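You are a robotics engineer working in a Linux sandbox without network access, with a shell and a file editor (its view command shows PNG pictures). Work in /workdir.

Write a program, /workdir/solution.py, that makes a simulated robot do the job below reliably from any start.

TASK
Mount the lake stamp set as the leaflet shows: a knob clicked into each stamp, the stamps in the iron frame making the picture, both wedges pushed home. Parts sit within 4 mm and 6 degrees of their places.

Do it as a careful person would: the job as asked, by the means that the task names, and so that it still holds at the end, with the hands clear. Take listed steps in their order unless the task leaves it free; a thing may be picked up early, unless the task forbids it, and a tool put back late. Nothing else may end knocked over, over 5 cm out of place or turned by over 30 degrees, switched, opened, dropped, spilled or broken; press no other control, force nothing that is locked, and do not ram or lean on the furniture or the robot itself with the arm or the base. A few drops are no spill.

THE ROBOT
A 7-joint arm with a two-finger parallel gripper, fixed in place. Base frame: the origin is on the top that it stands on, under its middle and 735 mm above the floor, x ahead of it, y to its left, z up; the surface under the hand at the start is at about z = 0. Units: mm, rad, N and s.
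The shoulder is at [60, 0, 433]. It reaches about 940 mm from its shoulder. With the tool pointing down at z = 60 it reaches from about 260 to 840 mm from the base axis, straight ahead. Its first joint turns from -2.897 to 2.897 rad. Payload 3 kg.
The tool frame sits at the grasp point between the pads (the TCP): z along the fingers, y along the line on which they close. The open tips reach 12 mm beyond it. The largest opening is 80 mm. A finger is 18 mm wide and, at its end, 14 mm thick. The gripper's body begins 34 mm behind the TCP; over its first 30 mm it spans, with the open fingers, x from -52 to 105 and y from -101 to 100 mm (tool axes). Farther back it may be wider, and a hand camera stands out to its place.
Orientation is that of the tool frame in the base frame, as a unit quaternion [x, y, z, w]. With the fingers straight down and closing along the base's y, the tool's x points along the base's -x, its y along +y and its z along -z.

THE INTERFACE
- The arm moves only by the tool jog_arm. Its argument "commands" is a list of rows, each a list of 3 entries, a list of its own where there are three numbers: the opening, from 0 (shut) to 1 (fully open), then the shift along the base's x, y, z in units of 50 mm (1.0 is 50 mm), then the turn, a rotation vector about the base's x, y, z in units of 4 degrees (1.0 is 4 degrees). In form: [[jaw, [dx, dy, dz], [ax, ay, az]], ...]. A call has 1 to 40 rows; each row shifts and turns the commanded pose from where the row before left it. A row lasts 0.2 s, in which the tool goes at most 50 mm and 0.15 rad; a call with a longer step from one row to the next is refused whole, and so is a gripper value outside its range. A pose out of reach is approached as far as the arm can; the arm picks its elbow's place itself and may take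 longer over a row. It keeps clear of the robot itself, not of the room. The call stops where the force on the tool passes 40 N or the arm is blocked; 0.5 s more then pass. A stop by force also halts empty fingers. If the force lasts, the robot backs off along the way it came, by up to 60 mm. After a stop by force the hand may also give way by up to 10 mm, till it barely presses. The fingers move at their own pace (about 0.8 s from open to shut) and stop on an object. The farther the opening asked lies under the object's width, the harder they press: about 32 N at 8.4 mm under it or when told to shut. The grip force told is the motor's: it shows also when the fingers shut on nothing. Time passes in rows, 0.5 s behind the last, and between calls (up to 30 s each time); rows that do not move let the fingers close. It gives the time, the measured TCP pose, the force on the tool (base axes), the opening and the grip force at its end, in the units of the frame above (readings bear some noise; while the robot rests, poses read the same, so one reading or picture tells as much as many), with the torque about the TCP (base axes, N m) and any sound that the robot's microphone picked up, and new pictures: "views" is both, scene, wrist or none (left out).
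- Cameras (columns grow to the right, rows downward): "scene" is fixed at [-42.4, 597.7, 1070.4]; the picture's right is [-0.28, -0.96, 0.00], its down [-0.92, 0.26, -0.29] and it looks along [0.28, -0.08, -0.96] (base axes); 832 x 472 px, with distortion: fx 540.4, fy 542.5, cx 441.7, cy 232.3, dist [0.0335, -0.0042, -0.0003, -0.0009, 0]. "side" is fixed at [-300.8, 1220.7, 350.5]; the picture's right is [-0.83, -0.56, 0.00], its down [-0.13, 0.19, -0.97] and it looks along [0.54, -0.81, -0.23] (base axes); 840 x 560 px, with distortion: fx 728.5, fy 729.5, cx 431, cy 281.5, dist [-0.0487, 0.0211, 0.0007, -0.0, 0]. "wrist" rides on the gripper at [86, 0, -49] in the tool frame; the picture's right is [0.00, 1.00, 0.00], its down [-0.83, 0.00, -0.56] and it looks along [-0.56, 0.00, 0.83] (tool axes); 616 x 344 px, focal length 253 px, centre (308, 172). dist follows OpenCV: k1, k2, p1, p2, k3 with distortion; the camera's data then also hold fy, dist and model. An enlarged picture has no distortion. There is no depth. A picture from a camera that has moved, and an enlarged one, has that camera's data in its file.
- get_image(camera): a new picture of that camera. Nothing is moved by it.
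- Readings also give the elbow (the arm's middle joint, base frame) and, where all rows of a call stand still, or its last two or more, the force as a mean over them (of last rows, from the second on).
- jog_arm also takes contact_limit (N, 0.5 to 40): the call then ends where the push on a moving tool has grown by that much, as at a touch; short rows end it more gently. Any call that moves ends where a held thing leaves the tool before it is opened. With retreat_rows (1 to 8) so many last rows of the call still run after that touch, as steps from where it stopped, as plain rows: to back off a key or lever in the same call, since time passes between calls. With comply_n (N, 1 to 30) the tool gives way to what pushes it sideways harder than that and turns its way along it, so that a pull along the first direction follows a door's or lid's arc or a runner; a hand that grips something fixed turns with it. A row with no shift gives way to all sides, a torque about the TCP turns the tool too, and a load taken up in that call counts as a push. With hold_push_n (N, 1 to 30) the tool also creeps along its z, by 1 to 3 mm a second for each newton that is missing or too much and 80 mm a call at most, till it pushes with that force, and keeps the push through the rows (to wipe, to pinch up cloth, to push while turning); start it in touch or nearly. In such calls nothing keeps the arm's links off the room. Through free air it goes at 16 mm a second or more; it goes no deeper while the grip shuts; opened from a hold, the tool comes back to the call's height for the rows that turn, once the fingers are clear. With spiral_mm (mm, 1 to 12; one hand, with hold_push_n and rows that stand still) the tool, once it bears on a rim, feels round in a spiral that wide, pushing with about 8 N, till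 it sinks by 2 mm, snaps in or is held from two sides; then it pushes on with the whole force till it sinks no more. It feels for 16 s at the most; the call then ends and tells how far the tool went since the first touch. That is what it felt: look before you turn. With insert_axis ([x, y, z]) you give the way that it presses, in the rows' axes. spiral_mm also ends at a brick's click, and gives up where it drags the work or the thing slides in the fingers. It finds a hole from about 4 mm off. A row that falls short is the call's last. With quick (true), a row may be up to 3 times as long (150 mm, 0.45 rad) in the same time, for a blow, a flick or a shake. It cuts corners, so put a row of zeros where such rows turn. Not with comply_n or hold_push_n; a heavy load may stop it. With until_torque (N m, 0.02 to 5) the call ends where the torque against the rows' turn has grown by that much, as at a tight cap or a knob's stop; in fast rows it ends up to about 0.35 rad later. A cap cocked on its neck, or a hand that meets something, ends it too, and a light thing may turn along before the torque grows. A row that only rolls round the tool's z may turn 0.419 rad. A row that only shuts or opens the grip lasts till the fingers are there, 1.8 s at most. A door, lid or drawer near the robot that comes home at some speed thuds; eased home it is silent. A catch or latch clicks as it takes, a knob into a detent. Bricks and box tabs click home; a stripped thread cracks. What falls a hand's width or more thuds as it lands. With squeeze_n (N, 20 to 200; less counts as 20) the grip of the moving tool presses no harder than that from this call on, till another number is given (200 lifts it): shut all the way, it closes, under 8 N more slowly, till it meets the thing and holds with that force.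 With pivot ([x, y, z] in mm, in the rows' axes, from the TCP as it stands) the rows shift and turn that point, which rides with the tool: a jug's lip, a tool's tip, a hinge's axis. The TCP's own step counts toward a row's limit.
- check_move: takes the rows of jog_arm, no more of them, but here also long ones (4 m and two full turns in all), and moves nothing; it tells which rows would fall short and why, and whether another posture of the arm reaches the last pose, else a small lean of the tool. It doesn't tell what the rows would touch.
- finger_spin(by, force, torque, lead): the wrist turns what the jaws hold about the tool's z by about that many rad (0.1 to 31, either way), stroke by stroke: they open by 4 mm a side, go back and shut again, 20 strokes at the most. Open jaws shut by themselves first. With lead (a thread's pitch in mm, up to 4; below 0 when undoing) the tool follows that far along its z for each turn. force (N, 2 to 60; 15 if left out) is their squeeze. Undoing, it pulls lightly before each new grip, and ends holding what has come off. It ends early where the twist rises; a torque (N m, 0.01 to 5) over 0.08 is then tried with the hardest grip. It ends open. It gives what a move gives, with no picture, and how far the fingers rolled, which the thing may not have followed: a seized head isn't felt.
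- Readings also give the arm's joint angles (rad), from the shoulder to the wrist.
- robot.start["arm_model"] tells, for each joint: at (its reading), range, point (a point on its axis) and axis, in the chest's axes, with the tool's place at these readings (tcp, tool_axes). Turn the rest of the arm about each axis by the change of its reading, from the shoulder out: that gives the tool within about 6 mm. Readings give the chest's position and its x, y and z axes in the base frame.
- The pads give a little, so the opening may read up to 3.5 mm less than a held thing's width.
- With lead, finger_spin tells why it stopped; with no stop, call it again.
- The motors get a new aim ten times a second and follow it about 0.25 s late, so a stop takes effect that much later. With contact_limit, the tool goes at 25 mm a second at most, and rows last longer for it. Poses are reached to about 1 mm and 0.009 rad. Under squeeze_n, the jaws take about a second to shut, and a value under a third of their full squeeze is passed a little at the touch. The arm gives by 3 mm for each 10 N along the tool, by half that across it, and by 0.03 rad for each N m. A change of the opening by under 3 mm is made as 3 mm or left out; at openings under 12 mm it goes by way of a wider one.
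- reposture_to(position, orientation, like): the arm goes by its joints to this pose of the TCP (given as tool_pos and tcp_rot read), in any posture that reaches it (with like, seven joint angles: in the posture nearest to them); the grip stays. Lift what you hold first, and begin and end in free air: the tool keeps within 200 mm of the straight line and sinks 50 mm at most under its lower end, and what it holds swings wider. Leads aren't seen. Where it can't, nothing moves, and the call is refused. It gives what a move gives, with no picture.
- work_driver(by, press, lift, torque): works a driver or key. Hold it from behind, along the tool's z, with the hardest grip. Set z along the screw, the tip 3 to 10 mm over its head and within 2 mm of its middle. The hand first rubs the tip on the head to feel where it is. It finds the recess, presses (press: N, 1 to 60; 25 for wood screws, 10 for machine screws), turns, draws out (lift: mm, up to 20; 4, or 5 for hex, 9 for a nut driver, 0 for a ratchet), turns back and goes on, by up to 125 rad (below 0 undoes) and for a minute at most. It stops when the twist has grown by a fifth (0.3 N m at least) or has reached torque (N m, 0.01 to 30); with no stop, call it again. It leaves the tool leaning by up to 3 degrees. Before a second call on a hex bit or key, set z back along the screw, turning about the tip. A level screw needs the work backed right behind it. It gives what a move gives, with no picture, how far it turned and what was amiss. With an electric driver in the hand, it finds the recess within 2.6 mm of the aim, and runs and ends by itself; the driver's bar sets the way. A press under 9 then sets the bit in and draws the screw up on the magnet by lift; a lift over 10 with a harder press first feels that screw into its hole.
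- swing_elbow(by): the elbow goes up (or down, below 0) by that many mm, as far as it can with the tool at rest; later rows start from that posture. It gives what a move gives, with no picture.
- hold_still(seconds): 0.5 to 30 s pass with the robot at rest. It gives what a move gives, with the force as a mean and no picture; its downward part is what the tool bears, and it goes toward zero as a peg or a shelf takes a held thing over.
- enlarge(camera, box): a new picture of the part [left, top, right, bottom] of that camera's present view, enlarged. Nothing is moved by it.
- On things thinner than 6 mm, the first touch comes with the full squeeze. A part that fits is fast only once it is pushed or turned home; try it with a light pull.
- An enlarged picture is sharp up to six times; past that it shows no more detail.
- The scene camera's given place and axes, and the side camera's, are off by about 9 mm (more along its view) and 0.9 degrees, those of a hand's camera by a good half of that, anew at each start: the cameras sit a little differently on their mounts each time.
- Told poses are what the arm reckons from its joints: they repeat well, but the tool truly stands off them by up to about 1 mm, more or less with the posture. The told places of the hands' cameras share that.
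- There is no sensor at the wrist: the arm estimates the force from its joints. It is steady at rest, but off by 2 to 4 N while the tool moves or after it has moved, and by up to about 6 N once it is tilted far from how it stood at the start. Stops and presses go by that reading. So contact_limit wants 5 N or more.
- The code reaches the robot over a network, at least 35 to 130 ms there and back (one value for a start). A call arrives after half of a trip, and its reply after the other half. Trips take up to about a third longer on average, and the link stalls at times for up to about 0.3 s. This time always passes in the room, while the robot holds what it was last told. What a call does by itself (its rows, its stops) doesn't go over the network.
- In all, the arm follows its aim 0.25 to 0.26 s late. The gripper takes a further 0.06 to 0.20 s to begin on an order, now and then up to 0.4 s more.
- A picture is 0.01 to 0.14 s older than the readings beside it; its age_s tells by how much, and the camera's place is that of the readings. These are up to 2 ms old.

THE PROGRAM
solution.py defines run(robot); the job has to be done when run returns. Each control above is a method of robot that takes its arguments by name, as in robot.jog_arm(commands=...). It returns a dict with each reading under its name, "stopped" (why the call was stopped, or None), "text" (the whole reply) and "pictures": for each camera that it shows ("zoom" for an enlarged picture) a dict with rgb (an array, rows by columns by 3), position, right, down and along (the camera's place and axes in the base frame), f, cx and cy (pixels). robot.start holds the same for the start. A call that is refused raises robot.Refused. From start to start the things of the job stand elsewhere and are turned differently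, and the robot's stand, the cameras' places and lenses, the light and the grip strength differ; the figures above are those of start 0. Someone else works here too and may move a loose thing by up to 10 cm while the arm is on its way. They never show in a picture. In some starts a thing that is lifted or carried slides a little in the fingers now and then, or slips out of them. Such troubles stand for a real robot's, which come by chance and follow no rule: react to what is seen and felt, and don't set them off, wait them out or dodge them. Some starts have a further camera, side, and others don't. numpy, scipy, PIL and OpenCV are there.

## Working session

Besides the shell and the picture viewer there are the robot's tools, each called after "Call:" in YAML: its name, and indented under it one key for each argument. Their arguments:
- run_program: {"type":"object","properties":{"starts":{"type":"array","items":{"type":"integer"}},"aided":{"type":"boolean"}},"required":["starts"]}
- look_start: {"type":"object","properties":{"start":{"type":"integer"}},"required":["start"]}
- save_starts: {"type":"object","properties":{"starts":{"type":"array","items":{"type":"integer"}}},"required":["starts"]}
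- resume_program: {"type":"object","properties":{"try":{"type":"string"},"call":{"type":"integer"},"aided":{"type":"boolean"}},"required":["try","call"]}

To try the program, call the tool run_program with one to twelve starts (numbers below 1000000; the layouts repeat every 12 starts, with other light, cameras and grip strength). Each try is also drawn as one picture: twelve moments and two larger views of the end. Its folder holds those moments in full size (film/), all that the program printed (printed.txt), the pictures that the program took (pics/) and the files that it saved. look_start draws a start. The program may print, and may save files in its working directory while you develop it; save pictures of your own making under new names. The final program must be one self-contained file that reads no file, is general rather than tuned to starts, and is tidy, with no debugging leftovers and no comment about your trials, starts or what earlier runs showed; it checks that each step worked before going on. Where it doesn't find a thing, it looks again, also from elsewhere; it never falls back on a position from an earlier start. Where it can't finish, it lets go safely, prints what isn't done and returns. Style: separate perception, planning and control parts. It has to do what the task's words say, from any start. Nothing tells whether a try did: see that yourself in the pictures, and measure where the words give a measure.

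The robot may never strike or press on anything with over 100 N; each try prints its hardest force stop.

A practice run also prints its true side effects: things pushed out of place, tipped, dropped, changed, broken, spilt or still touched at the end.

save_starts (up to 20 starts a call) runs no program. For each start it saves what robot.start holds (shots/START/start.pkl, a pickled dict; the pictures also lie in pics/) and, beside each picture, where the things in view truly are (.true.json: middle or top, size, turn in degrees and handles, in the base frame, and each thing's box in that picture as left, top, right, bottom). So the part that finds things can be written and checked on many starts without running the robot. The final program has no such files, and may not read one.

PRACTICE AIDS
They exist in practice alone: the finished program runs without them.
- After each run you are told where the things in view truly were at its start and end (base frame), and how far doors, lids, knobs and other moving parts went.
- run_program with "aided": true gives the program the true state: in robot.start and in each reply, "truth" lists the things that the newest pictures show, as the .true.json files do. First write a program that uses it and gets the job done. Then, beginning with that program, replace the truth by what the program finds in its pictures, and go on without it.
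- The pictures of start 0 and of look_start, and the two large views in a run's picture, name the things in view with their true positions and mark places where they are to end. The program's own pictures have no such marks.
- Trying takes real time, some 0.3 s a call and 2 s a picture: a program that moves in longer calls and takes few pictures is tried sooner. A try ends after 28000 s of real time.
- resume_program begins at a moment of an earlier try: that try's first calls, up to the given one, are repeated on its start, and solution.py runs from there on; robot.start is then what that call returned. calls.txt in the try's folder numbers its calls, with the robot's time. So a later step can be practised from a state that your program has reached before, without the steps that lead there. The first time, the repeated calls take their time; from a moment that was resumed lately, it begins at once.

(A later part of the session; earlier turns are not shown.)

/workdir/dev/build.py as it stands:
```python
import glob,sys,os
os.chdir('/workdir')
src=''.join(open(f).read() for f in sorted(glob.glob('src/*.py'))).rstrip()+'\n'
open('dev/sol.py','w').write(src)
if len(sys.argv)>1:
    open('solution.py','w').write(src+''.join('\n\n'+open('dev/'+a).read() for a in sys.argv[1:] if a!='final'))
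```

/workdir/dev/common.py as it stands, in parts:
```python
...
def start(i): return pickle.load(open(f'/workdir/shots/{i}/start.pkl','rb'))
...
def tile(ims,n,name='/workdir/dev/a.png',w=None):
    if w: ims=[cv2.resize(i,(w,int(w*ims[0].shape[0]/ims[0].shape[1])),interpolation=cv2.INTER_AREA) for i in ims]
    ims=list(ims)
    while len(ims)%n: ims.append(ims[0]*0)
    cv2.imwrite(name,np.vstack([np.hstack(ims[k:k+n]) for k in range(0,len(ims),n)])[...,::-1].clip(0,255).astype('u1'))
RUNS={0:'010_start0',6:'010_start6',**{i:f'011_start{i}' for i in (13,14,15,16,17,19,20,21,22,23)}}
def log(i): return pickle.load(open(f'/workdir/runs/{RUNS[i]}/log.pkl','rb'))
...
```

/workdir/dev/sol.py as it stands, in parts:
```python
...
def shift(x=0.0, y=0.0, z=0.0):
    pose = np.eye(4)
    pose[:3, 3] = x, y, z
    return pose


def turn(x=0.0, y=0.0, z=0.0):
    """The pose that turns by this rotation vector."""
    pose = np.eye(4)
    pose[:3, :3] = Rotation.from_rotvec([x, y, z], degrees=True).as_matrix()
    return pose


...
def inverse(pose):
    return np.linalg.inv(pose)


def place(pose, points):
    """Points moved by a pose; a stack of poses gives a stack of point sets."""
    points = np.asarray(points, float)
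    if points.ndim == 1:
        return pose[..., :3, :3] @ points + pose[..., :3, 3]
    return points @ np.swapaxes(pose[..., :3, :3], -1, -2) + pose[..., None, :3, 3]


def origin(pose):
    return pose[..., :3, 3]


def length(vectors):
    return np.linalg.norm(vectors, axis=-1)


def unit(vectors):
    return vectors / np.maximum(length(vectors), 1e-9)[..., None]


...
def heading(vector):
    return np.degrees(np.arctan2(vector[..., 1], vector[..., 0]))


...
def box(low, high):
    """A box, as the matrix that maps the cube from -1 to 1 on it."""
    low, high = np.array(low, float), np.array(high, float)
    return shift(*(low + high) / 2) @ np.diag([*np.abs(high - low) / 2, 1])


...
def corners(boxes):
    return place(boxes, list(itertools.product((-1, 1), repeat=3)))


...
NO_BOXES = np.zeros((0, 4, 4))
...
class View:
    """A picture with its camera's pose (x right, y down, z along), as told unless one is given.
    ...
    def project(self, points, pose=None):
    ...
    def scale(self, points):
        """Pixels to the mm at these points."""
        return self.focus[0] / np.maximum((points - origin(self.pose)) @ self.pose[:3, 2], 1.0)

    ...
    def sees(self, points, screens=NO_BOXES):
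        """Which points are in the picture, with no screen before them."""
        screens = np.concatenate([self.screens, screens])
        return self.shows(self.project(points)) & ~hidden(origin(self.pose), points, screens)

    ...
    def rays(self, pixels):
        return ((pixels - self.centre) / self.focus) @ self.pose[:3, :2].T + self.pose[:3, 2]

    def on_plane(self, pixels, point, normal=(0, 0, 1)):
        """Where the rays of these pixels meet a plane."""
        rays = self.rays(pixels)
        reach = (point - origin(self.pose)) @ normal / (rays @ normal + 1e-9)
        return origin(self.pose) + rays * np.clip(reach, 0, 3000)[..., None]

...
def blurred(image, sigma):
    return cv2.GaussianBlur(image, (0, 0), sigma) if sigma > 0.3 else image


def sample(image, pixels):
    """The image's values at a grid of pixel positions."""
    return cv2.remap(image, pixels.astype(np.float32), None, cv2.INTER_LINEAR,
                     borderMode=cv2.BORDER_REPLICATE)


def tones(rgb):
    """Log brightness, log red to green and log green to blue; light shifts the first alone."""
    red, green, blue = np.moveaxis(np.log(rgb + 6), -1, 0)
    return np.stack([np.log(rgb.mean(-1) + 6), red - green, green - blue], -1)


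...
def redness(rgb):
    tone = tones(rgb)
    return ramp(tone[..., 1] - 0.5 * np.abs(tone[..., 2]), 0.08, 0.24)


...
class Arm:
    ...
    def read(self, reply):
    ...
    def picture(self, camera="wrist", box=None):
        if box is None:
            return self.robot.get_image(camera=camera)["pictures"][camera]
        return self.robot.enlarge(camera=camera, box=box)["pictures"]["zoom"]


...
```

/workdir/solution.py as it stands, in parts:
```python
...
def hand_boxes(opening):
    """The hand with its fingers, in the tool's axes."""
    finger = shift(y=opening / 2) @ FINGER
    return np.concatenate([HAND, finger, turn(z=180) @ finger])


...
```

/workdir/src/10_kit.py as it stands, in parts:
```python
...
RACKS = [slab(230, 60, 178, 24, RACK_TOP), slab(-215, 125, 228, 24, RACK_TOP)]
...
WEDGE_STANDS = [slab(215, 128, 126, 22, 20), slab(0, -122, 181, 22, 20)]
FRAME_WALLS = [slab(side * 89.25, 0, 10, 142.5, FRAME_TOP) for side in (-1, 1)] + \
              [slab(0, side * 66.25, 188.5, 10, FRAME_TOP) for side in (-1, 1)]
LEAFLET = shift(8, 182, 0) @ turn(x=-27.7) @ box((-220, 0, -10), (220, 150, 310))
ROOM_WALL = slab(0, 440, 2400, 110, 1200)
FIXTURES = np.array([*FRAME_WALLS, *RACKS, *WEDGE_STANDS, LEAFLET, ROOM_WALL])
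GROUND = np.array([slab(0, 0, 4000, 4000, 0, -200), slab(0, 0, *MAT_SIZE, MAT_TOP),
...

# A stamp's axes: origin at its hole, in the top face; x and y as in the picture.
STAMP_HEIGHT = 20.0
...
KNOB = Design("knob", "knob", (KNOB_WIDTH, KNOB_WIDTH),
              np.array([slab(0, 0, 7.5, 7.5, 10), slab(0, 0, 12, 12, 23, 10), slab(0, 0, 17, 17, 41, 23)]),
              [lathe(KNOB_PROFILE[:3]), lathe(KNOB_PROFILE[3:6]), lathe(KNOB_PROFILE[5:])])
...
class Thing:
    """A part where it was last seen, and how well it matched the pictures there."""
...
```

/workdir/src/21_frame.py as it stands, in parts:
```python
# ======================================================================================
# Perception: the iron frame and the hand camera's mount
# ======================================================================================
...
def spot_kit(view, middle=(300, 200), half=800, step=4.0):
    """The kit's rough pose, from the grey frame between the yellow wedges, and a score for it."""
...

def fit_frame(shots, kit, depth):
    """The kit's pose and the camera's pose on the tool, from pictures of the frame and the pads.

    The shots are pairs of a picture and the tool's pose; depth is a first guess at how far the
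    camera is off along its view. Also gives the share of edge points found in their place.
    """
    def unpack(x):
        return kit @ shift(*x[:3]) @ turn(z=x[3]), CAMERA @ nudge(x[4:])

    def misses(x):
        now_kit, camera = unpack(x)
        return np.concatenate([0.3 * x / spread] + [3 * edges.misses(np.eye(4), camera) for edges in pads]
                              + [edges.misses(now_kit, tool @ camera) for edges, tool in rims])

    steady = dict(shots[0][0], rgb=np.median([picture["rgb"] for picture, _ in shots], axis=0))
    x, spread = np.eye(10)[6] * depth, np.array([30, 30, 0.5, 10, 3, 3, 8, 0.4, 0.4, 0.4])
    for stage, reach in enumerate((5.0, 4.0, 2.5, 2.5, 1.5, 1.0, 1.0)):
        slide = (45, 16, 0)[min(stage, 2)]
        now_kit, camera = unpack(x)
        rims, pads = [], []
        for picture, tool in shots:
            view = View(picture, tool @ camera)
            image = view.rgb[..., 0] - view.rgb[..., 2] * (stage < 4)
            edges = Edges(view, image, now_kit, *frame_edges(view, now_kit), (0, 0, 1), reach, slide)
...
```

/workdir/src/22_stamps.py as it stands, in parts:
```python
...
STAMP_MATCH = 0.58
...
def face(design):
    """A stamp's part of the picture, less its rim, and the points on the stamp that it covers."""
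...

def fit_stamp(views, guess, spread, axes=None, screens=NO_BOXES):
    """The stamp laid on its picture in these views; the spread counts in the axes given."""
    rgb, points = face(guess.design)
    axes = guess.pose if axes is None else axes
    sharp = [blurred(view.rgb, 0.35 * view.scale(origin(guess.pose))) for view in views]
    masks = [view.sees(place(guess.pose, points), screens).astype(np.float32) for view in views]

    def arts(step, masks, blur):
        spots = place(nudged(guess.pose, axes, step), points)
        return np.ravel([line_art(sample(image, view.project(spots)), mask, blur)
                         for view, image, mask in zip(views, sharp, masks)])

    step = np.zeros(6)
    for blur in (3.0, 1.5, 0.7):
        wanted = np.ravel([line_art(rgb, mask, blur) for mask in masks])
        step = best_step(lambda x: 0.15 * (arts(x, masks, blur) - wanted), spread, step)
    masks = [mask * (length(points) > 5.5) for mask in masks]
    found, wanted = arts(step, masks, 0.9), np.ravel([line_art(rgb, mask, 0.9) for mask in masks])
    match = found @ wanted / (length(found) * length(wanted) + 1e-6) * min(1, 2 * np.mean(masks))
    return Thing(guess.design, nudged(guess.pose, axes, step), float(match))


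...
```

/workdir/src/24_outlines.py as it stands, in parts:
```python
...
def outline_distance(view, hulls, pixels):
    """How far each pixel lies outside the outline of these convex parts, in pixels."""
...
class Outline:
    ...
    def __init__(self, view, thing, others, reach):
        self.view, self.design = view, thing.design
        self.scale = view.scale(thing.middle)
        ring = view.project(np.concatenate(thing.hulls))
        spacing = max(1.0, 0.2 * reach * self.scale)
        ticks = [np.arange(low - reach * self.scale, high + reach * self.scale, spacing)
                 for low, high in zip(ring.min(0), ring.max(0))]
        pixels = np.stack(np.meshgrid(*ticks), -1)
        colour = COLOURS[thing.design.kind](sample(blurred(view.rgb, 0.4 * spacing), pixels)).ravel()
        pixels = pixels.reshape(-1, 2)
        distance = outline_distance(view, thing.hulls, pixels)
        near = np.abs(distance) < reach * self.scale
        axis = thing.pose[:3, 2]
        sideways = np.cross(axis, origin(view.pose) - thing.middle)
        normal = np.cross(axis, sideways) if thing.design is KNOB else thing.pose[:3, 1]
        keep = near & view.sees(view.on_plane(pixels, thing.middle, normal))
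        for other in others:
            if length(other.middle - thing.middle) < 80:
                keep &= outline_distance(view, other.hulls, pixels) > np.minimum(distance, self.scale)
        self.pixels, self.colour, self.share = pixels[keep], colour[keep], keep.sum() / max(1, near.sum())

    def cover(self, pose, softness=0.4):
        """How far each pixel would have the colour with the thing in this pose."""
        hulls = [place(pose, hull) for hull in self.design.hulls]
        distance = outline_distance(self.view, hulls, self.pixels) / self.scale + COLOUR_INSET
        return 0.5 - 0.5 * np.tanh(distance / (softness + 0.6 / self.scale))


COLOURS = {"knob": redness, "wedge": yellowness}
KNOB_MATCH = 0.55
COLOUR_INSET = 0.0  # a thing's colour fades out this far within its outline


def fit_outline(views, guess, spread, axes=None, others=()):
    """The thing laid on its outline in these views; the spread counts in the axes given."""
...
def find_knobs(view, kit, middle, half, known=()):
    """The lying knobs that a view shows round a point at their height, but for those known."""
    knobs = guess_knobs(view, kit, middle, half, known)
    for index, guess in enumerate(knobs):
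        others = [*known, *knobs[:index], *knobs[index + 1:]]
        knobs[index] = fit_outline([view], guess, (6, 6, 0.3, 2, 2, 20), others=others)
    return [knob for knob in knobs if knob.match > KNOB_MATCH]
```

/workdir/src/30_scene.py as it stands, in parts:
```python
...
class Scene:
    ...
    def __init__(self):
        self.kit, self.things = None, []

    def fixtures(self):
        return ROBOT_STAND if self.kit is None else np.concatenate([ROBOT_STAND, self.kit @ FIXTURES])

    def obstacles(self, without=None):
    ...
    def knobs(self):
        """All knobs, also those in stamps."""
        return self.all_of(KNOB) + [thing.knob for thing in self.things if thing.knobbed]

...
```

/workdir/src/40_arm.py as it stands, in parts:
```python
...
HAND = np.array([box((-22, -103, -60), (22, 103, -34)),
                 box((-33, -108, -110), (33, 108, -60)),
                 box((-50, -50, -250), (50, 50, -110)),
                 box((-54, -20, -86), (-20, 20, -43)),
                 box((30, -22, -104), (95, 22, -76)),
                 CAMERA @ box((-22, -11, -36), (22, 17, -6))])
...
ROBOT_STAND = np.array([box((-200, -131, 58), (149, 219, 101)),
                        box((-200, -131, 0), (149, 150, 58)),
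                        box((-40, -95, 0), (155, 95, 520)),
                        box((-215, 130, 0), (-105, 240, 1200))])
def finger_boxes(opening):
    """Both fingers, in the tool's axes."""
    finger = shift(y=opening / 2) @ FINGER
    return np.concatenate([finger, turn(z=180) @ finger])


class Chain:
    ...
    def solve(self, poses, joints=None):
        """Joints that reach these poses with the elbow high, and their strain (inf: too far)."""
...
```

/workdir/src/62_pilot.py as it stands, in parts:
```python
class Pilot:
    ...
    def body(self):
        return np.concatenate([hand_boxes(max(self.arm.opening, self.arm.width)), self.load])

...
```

```bash
cd /workdir; python3 - <<'E'
def sub(f,a,b,cnt=1):
    s=open(f).read(); assert a in s,(f,a); open(f,'w').write(s.replace(a,b) if cnt==0 else s.replace(a,b,cnt))
f='src/10_kit.py'
sub(f,'LEAFLET = shift(8, 182, 0) @ turn(x=-27.7) @ box((-220, 0, -10), (220, 150, 310))\n','')
sub(f,'FIXTURES = np.array([*FRAME_WALLS, *RACKS, *WEDGE_STANDS, LEAFLET, ROOM_WALL])','FIXTURES = np.array([*FRAME_WALLS, *RACKS, *WEDGE_STANDS, ROOM_WALL])')
sub(f,'''# A stamp's axes''','''# The leaflet stands behind the mat. Its axes: origin at the middle of its foot, z up its face.
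LEAFLET_WIDTH, LEAFLET_REST = 416.0, shift(0, 182, 0) @ turn(x=-27.7)
LEAFLET = box((-LEAFLET_WIDTH / 2 - 2, -1, -10), (LEAFLET_WIDTH / 2 + 2, 150, 310))

# A stamp's axes''')
f='src/21_frame.py'
sub(f,'# Perception: the iron frame and the hand camera\'s mount','# Perception: the iron frame, the leaflet and the hand camera\'s mount')
sub(f,'def fit_frame(shots, kit, depth):','def fit_frame(shots, steady, kit, depth):')
sub(f,'''    The shots are pairs of a picture and the tool's pose; depth is a first guess at how far the
    camera is off along its view. Also gives the share of edge points found in their place.''','''    The shots are pairs of a picture and the tool's pose; steady shows the open fingers. Depth is
    a first guess at how far the camera is off along its view. Also gives the share of edge points
    that were found in their place.''')
sub(f,'''    steady = dict(shots[0][0], rgb=np.median([picture["rgb"] for picture, _ in shots], axis=0))
''','')
open(f,'a').write('''

def fit_leaflet(views, kit):
    """The leaflet's pose, from its white border against the table and its own shaded sides."""
    half, along = LEAFLET_WIDTH / 2, np.linspace(0, 1, 20)[:, None]
    rim = np.vstack([(-half + 8, 0, 0) + along * (2 * half - 16, 0, 0)] +
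                    [(side * half, 0, 8) + along * (0, 0, 120) for side in (-1, 1)])
    inward = np.repeat([(0, 0, 2.5), (2.5, 0, 0), (-2.5, 0, 0)], len(along), axis=0)
    moves = itertools.product(np.arange(-40, 41, 2.0), np.arange(-24, 25, 2.0), (-2, -1, 0, 1, 2))
    poses = kit @ np.array([shift(x, y) @ turn(z=yaw) for x, y, yaw in moves]) @ LEAFLET_REST
    scores = 0
    for view in views:
        blue = np.log(view.rgb[..., 2] + 6)
        inner, outer = place(poses, rim + inward), place(poses, rim - inward)
        rise = sample(blue, view.project(inner)) - sample(blue, view.project(outer))
        scores += (np.clip(rise, -0.3, 0.3) * view.sees(inner) * view.sees(outer)).sum(1)
    return poses[scores.argmax()]
''')
f='src/22_stamps.py'
sub(f,'''def fit_stamp(views, guess, spread, axes=None, screens=NO_BOXES):
    """The stamp laid on its picture in these views; the spread counts in the axes given."""
    rgb, points = face(guess.design)
    axes = guess.pose if axes is None else axes
''','''def fit_stamp(views, guess, spread, axes=None, others=()):
    """The stamp laid on its picture in these views; the spread counts in the axes given."""
    rgb, points = face(guess.design)
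    axes = guess.pose if axes is None else axes
    screens = np.concatenate([NO_BOXES] + [other.boxes for other in others if other.design.kind != "stamp"])
''')
f='src/24_outlines.py'
sub(f,'''        keep = near & view.sees(view.on_plane(pixels, thing.middle, normal))
        for other in others:
            if length(other.middle - thing.middle) < 80:
                keep &= outline_distance(view, other.hulls, pixels) > np.minimum(distance, self.scale)
''','''        unlike = [other.pose @ other.design.boxes for other in others if other.design.kind != kind]
        keep = near & view.sees(view.on_plane(pixels, thing.middle, normal), np.concatenate([NO_BOXES, *unlike]))
        for other in others:
            if other.design.kind == kind and length(other.middle - thing.middle) < 130:
                keep &= outline_distance(view, other.hulls, pixels) > np.minimum(distance, self.scale)
''')
sub(f,'''        self.view, self.design = view, thing.design
''','''        self.view, self.design, kind = view, thing.design, thing.design.kind
''')
sub(f,'COLOURS[thing.design.kind](sample','COLOURS[kind](sample')
sub(f,'''KNOB_MATCH = 0.55
COLOUR_INSET = 0.0  # a thing's colour fades out this far within its outline
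''','''KNOB_SIGHTING = 0.4  # the least match at which something red is worth a closer look
''')
sub(f,' / self.scale + COLOUR_INSET',' / self.scale')
sub(f,'if knob.match > KNOB_MATCH]','if knob.match > KNOB_SIGHTING]')
open(f,'a').write('''

def red_ray(view, point, others):
    """The direction to the patch of red nearest to a point, but for other knobs."""
    pixels = np.stack(np.meshgrid(*map(np.arange, view.size)), -1)
    red = redness(blurred(view.rgb, 0.5 * view.scale(point))) > 0.5
    for knob in [other for other in others if other.design is KNOB]:
        red &= outline_distance(view, knob.hulls, pixels.reshape(-1, 2)).reshape(red.shape) > 2
    _, _, stats, middles = cv2.connectedComponentsWithStats(red.astype(np.uint8))
    weights = stats[:, cv2.CC_STAT_AREA] / (length(middles - view.project(point)) + 20 * view.scale(point))
    return unit(view.rays(middles[1 + weights[1:].argmax()] if red.any() else view.project(point)))


def fit_knob_anyhow(views, point, others):
    """The knob near a point, at whatever height and tilt, from views in different directions."""
    across = np.array([np.eye(3) - np.outer(ray, ray) for ray in (red_ray(view, point, others) for view in views)])
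    eyes = np.array([origin(view.pose) for view in views])
    heart = np.linalg.solve(across.sum(0) + 1e-4 * np.eye(3), np.einsum("vij,vj->i", across, eyes) + 1e-4 * point)
    turns = [(0, 0), (180, 0), *itertools.product((45, 85, 130), range(0, 360, 60))]
    guesses = [shift(*heart) @ turn(z=yaw) @ turn(y=tilt) @ shift(z=-26) for tilt, yaw in turns]
    fits = [fit_outline(views, Thing(KNOB, pose), (6, 6, 6, 30, 30, 30), others=others) for pose in guesses]
    return max(fits, key=lambda knob: knob.match)


FITS = {"stamp": fit_stamp, "knob": fit_outline, "wedge": fit_outline}
GOOD_MATCH = {"stamp": STAMP_MATCH, "knob": 0.65, "wedge": 0.6}
''')
f='src/30_scene.py'
sub(f,'''        self.kit, self.things = None, []

    def fixtures(self):
        return ROBOT_STAND if self.kit is None else np.concatenate([ROBOT_STAND, self.kit @ FIXTURES])
''','''        self.kit, self.leaflet, self.things = None, None, []

    def fixtures(self):
        if self.kit is None:
            return ROBOT_STAND
        leaflet = self.kit @ LEAFLET_REST if self.leaflet is None else self.leaflet
        return np.concatenate([ROBOT_STAND, self.kit @ FIXTURES, [leaflet @ LEAFLET]])
''')
sub('src/40_arm.py','box((-40, -95, 0), (155, 95, 520)),','box((-40, -85, 0), (138, 85, 520)),')
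sub('src/62_pilot.py','np.concatenate([hand_boxes(max(self.arm.opening, self.arm.width)), self.load])','np.concatenate([HAND, finger_boxes(max(self.arm.opening, self.arm.width)), self.load])')
E
cd dev; python3 build.py; cat > t.py <<'E'
from common import *
cal=pickle.load(open('cal.pkl','rb'))
for i in RUNS:
    kit,cam=cal[i]; t0=time.time()
    V=[View(p,p['tool']@cam,p['tool']@finger_boxes(80)) for p in log(i) if p['tag']=='survey'][:3]
    L=inverse(kit)@fit_leaflet(V,kit); L1=inverse(kit)@fit_leaflet(V[1:2],kit)
    print(i,origin(L),round(heading(L[:3,0]),1),origin(L1),round(time.time()-t0,1), round(spot_kit(View(start(i)['pictures']['scene']))[1],2))
E
python3 t.py
```

```text
0 [-14. 188.   0.] -0.0 [-20. 188.   0.] 1.8 1.47
6 [  0. 182.   0.] 0.0 [ -6. 184.   0.] 1.7 1.48
13 [  1.18 183.97   0.  ] -1.0 [  6. 186.   0.] 1.7 1.11
14 [  0. 182.   0.] 0.0 [  6. 184.   0.] 1.7 1.52
15 [ 16.82 191.97   0.  ] 1.0 [ 25.65 191.89   0.  ] 1.7 0.89
16 [ -1.18 183.97   0.  ] 1.0 [ -6. 184.   0.] 1.8 1.27
17 [ -0. 182.   0.] -0.0 [ -6. 184.   0.] 1.7 1.49
19 [-23.18 193.97   0.  ] 1.0 [-35.18 193.97   0.  ] 1.7 1.4
20 [ 10. 192.   0.] -0.0 [-36. 192.   0.] 1.7 1.04
21 [ 18. 188.   0.] 0.0 [ 14.82 183.97   0.  ] 1.6 0.79
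22 [  0. 186.   0.] 0.0 [ -6. 184.   0.] 1.6 0.98
23 [ -0. 184.   0.] -0.0 [ -6. 184.   0.] 1.6 1.21
```

```bash
cd /workdir/dev; cat >> common.py <<'E'
def wire(im,v,b,col=(255,0,255),k=1):
    c=corners(b)
    for i in range(8):
        for j in range(i):
            if bin(i^j).count('1')==1:
                p=np.linspace(c[i],c[j],60); ok=((p-origin(v.pose))@v.pose[:3,2])>20; u=v.project(p)[ok]
                if len(u)>1: cv2.polylines(im,[np.round(((u+.5)*k-.5)*16).clip(-1e6,1e6).astype('i4')],False,col,1,cv2.LINE_AA,4)
E
cat > t.py <<'E'
from common import *
cal=pickle.load(open('cal.pkl','rb')); ims=[]
for i in (14,19,20,21):
    kit,cam=cal[i]
    V=[View(p,p['tool']@cam,p['tool']@finger_boxes(80)) for p in log(i) if p['tag']=='survey'][:3]
    L=fit_leaflet(V,kit)
    for v in V:
        im=v.rgb.astype('u1').copy(); wire(im,v,L@box((-208,0,0),(208,.1,300)),(255,0,0)); ims.append(im)
tile(ims,3)
E
python3 t.py
```

```text
(no output)
```

View /workdir/dev/a.png

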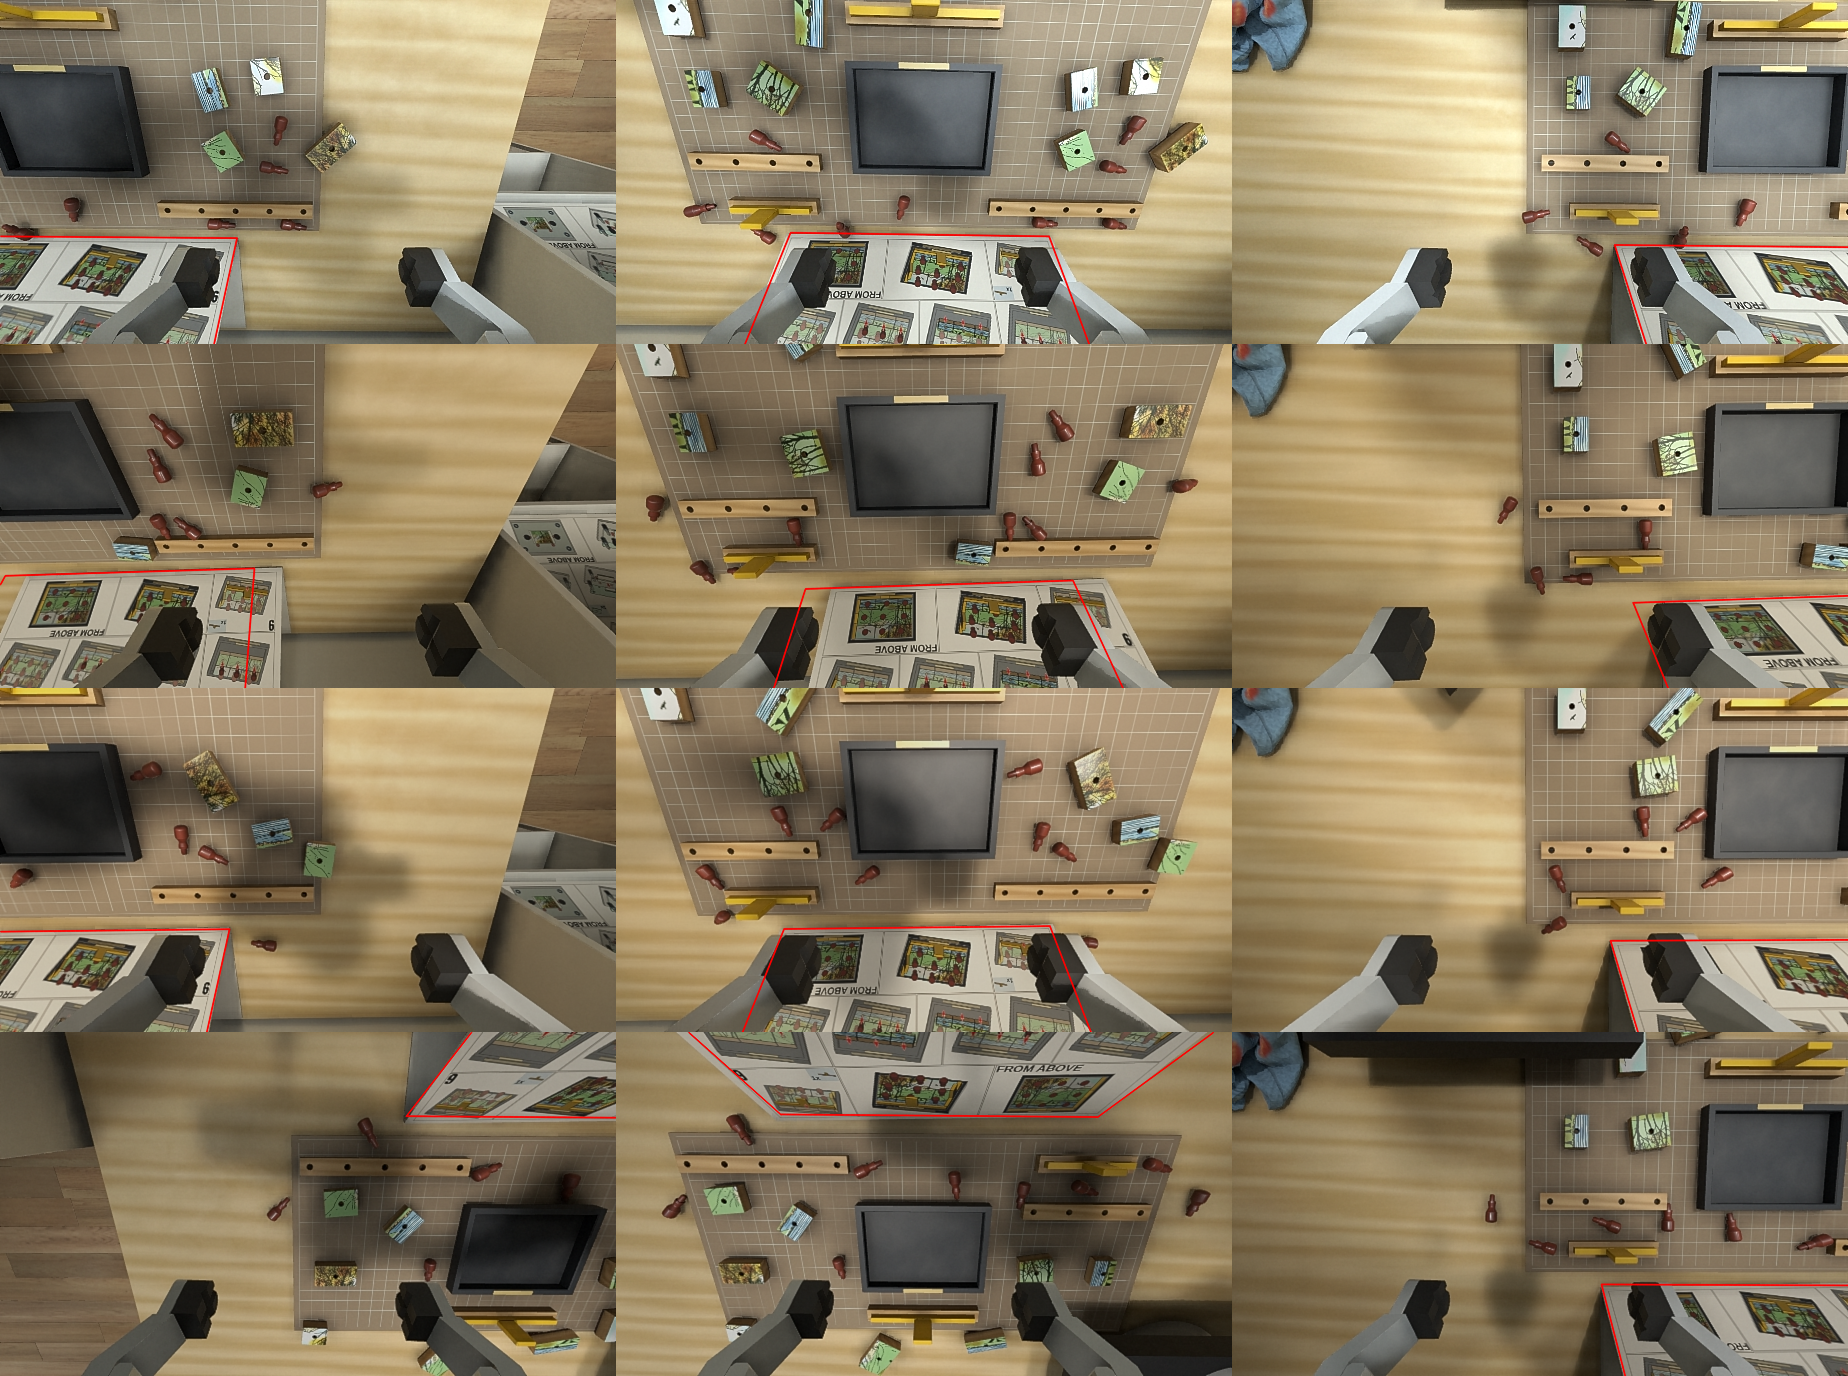

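```bash
cd /workdir; python3 - <<'E'
f='src/21_frame.py'
s=open(f).read(); s=s[:s.index('def fit_leaflet')]+'''def fit_leaflet(views, kit):
    """The leaflet's pose, from its white border against the table and its own shaded sides."""
    half, along = LEAFLET_WIDTH / 2, np.linspace(0, 1, 20)[:, None]
    rim = np.vstack([(-half + 8, 0, 0) + along * (2 * half - 16, 0, 0)] +
                    [(side * half, 0, 8) + along * (0, 0, 120) for side in (-1, 1)])
    inward = np.repeat([(0, 0, 3), (3, 0, 0), (-3, 0, 0)], len(along), axis=0)

    def contrasts(poses, view):
        blue = np.log(view.rgb[..., 2] + 6)
        inner, outer, beyond = (view.project(place(poses, rim + k * inward)) for k in (1, -1, -4))
        rise = sample(blue, inner) - np.maximum(sample(blue, outer), sample(blue, beyond))
        return (np.clip(rise, -0.2, 0.3) * view.sees(place(poses, rim - inward))).sum(1)

    pose = kit @ shift(*origin(LEAFLET_REST))
    ahead = [shift(y=y) @ turn(z=yaw) for y in range(-30, 61, 2) for yaw in np.arange(-4, 4.1, 0.5)]
    aside = [shift(x) for x in range(-150, 151, 2)]
    for moves in (ahead, aside, ahead):
        poses = pose @ np.array(moves)
        pose = poses[sum(contrasts(poses @ LEAFLET_LEAN, view) for view in views).argmax()]
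    return pose @ LEAFLET_LEAN
'''
open(f,'w').write(s)
f='src/10_kit.py'
s=open(f).read().replace('LEAFLET_WIDTH, LEAFLET_REST = 416.0, shift(0, 182, 0) @ turn(x=-27.7)\n','LEAFLET_WIDTH, LEAFLET_LEAN = 420.0, turn(x=-27.7)\nLEAFLET_REST = shift(0, 182, 0) @ LEAFLET_LEAN\n'); open(f,'w').write(s)
E
cd dev; python3 build.py; cat > t.py <<'E'
from common import *
cal=pickle.load(open('cal.pkl','rb')); ims=[]
for i in RUNS:
    kit,cam=cal[i]; t0=time.time()
    V=[View(p,p['tool']@cam,p['tool']@finger_boxes(80)) for p in log(i) if p['tag']=='survey'][:3]
    P=fit_leaflet(V,kit); L=inverse(kit)@P
    print(i,origin(L),round(heading(L[:3,0]),1),[round(origin(inverse(kit)@fit_leaflet([v],kit))[0]) for v in V],round(time.time()-t0,1))
    v=V[1]; im=v.rgb.astype('u1').copy(); wire(im,v,P@box((-210,0,0),(210,.1,300)),(255,0,0)); ims.append(im[:344])
tile(ims,3,w=560)
E
python3 t.py
```

```text
0 [-14.   188.12   0.  ] -0.0 [-12, -34, -2] 0.5
6 [  0. 182.   0.] 0.0 [0, 0, -2] 0.4
13 [  0. 182.   0.] -0.0 [2, 0, 0] 0.4
14 [  0. 182.   0.] 0.0 [0, 0, 0] 0.4
15 [ 17.99 190.47   0.  ] 1.5 [20, 12, 18] 0.4
16 [ -2. 182.   0.] -0.5 [-2, -30, -2] 0.4
17 [ -0. 182.   0.] -0.0 [2, 0, -2] 0.4
19 [-67.98 192.22   0.  ] 1.5 [-70, -70, -74] 0.4
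20 [ 10. 192.   0.] 0.5 [2, -32, 0] 0.4
21 [ 21.89 183.04   0.  ] -1.0 [2, 0, 18] 0.4
22 [  0. 184.   0.] 0.0 [0, -2, -2] 0.4
23 [ -0. 184.   0.] -0.5 [0, 0, -2] 0.4
```

View /workdir/dev/a.png

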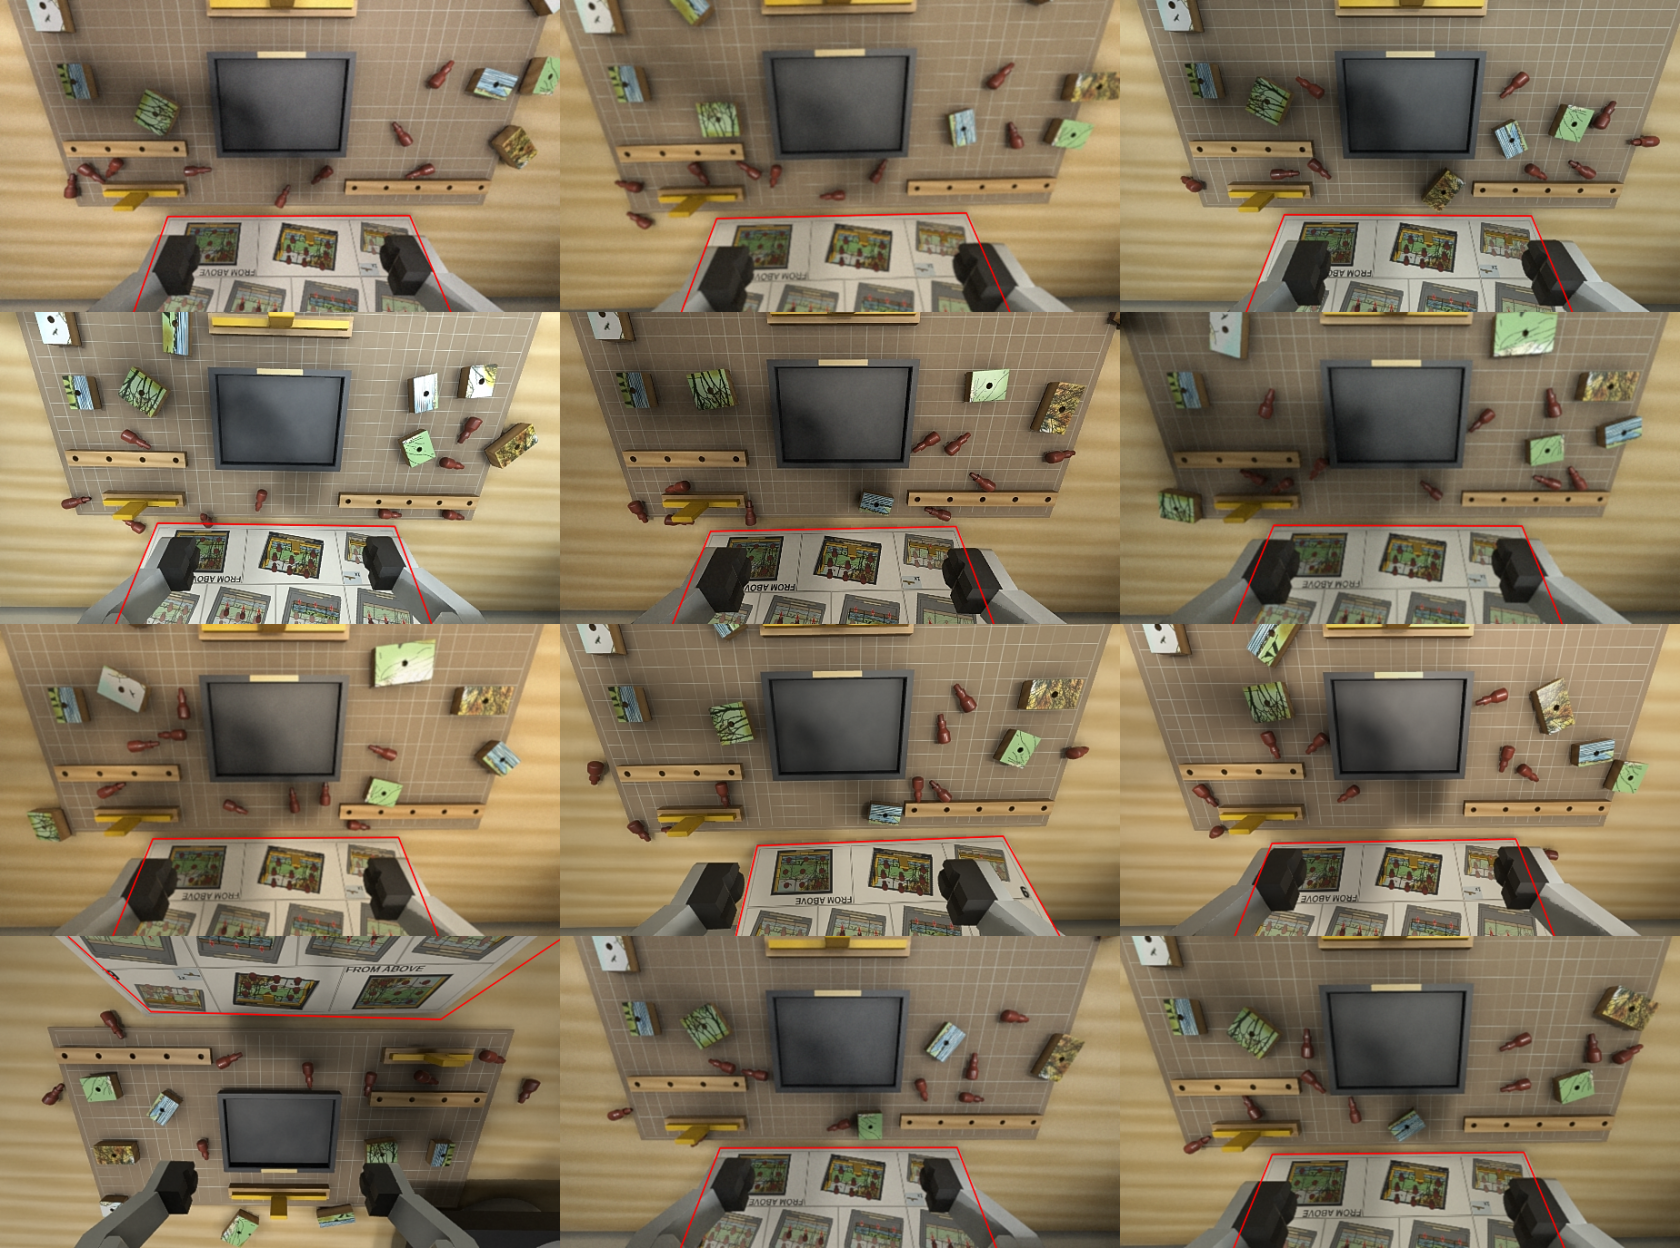

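```bash
cd /workdir; python3 - <<'E'
def sub(f,a,b,cnt=1):
    s=open(f).read(); assert a in s,(f,a); open(f,'w').write(s.replace(a,b) if cnt==0 else s.replace(a,b,cnt))
f='src/21_frame.py'
sub(f,"        blue = np.log(view.rgb[..., 2] + 6)\n","        white = tones(view.rgb) @ np.float32([0.6, -2, -2])\n")
sub(f,"rise = sample(blue, inner) - np.maximum(sample(blue, outer), sample(blue, beyond))","rise = sample(white, inner) - np.maximum(sample(white, outer), sample(white, beyond))")
E
cd dev; python3 build.py; python3 t.py
```

```text
0 [-14.   188.12   0.  ] -0.0 [-12, -12, 0] 0.6
6 [  0. 180.   0.] 0.0 [0, 2, -2] 0.5
13 [  0. 182.   0.] -0.0 [2, 2, 0] 0.5
14 [  0. 184.   0.] 0.0 [2, 0, 0] 0.5
15 [ 18.   190.31   0.  ] 1.5 [18, 24, 18] 0.5
16 [  0. 180.   0.] 0.0 [-2, -26, 0] 0.5
17 [  0. 180.   0.] -0.0 [0, -2, 2] 0.5
19 [-72.01 190.63   0.  ] 0.0 [-70, -68, -52] 0.5
20 [ 12.02 190.1    0.  ] -0.0 [2, 34, 2] 0.5
21 [  2.07 185.93   0.  ] -2.0 [2, 0, 16] 0.5
22 [  0. 182.   0.] -0.5 [0, 0, -2] 0.5
23 [  0. 182.   0.] -0.5 [2, 0, 0] 0.5
```

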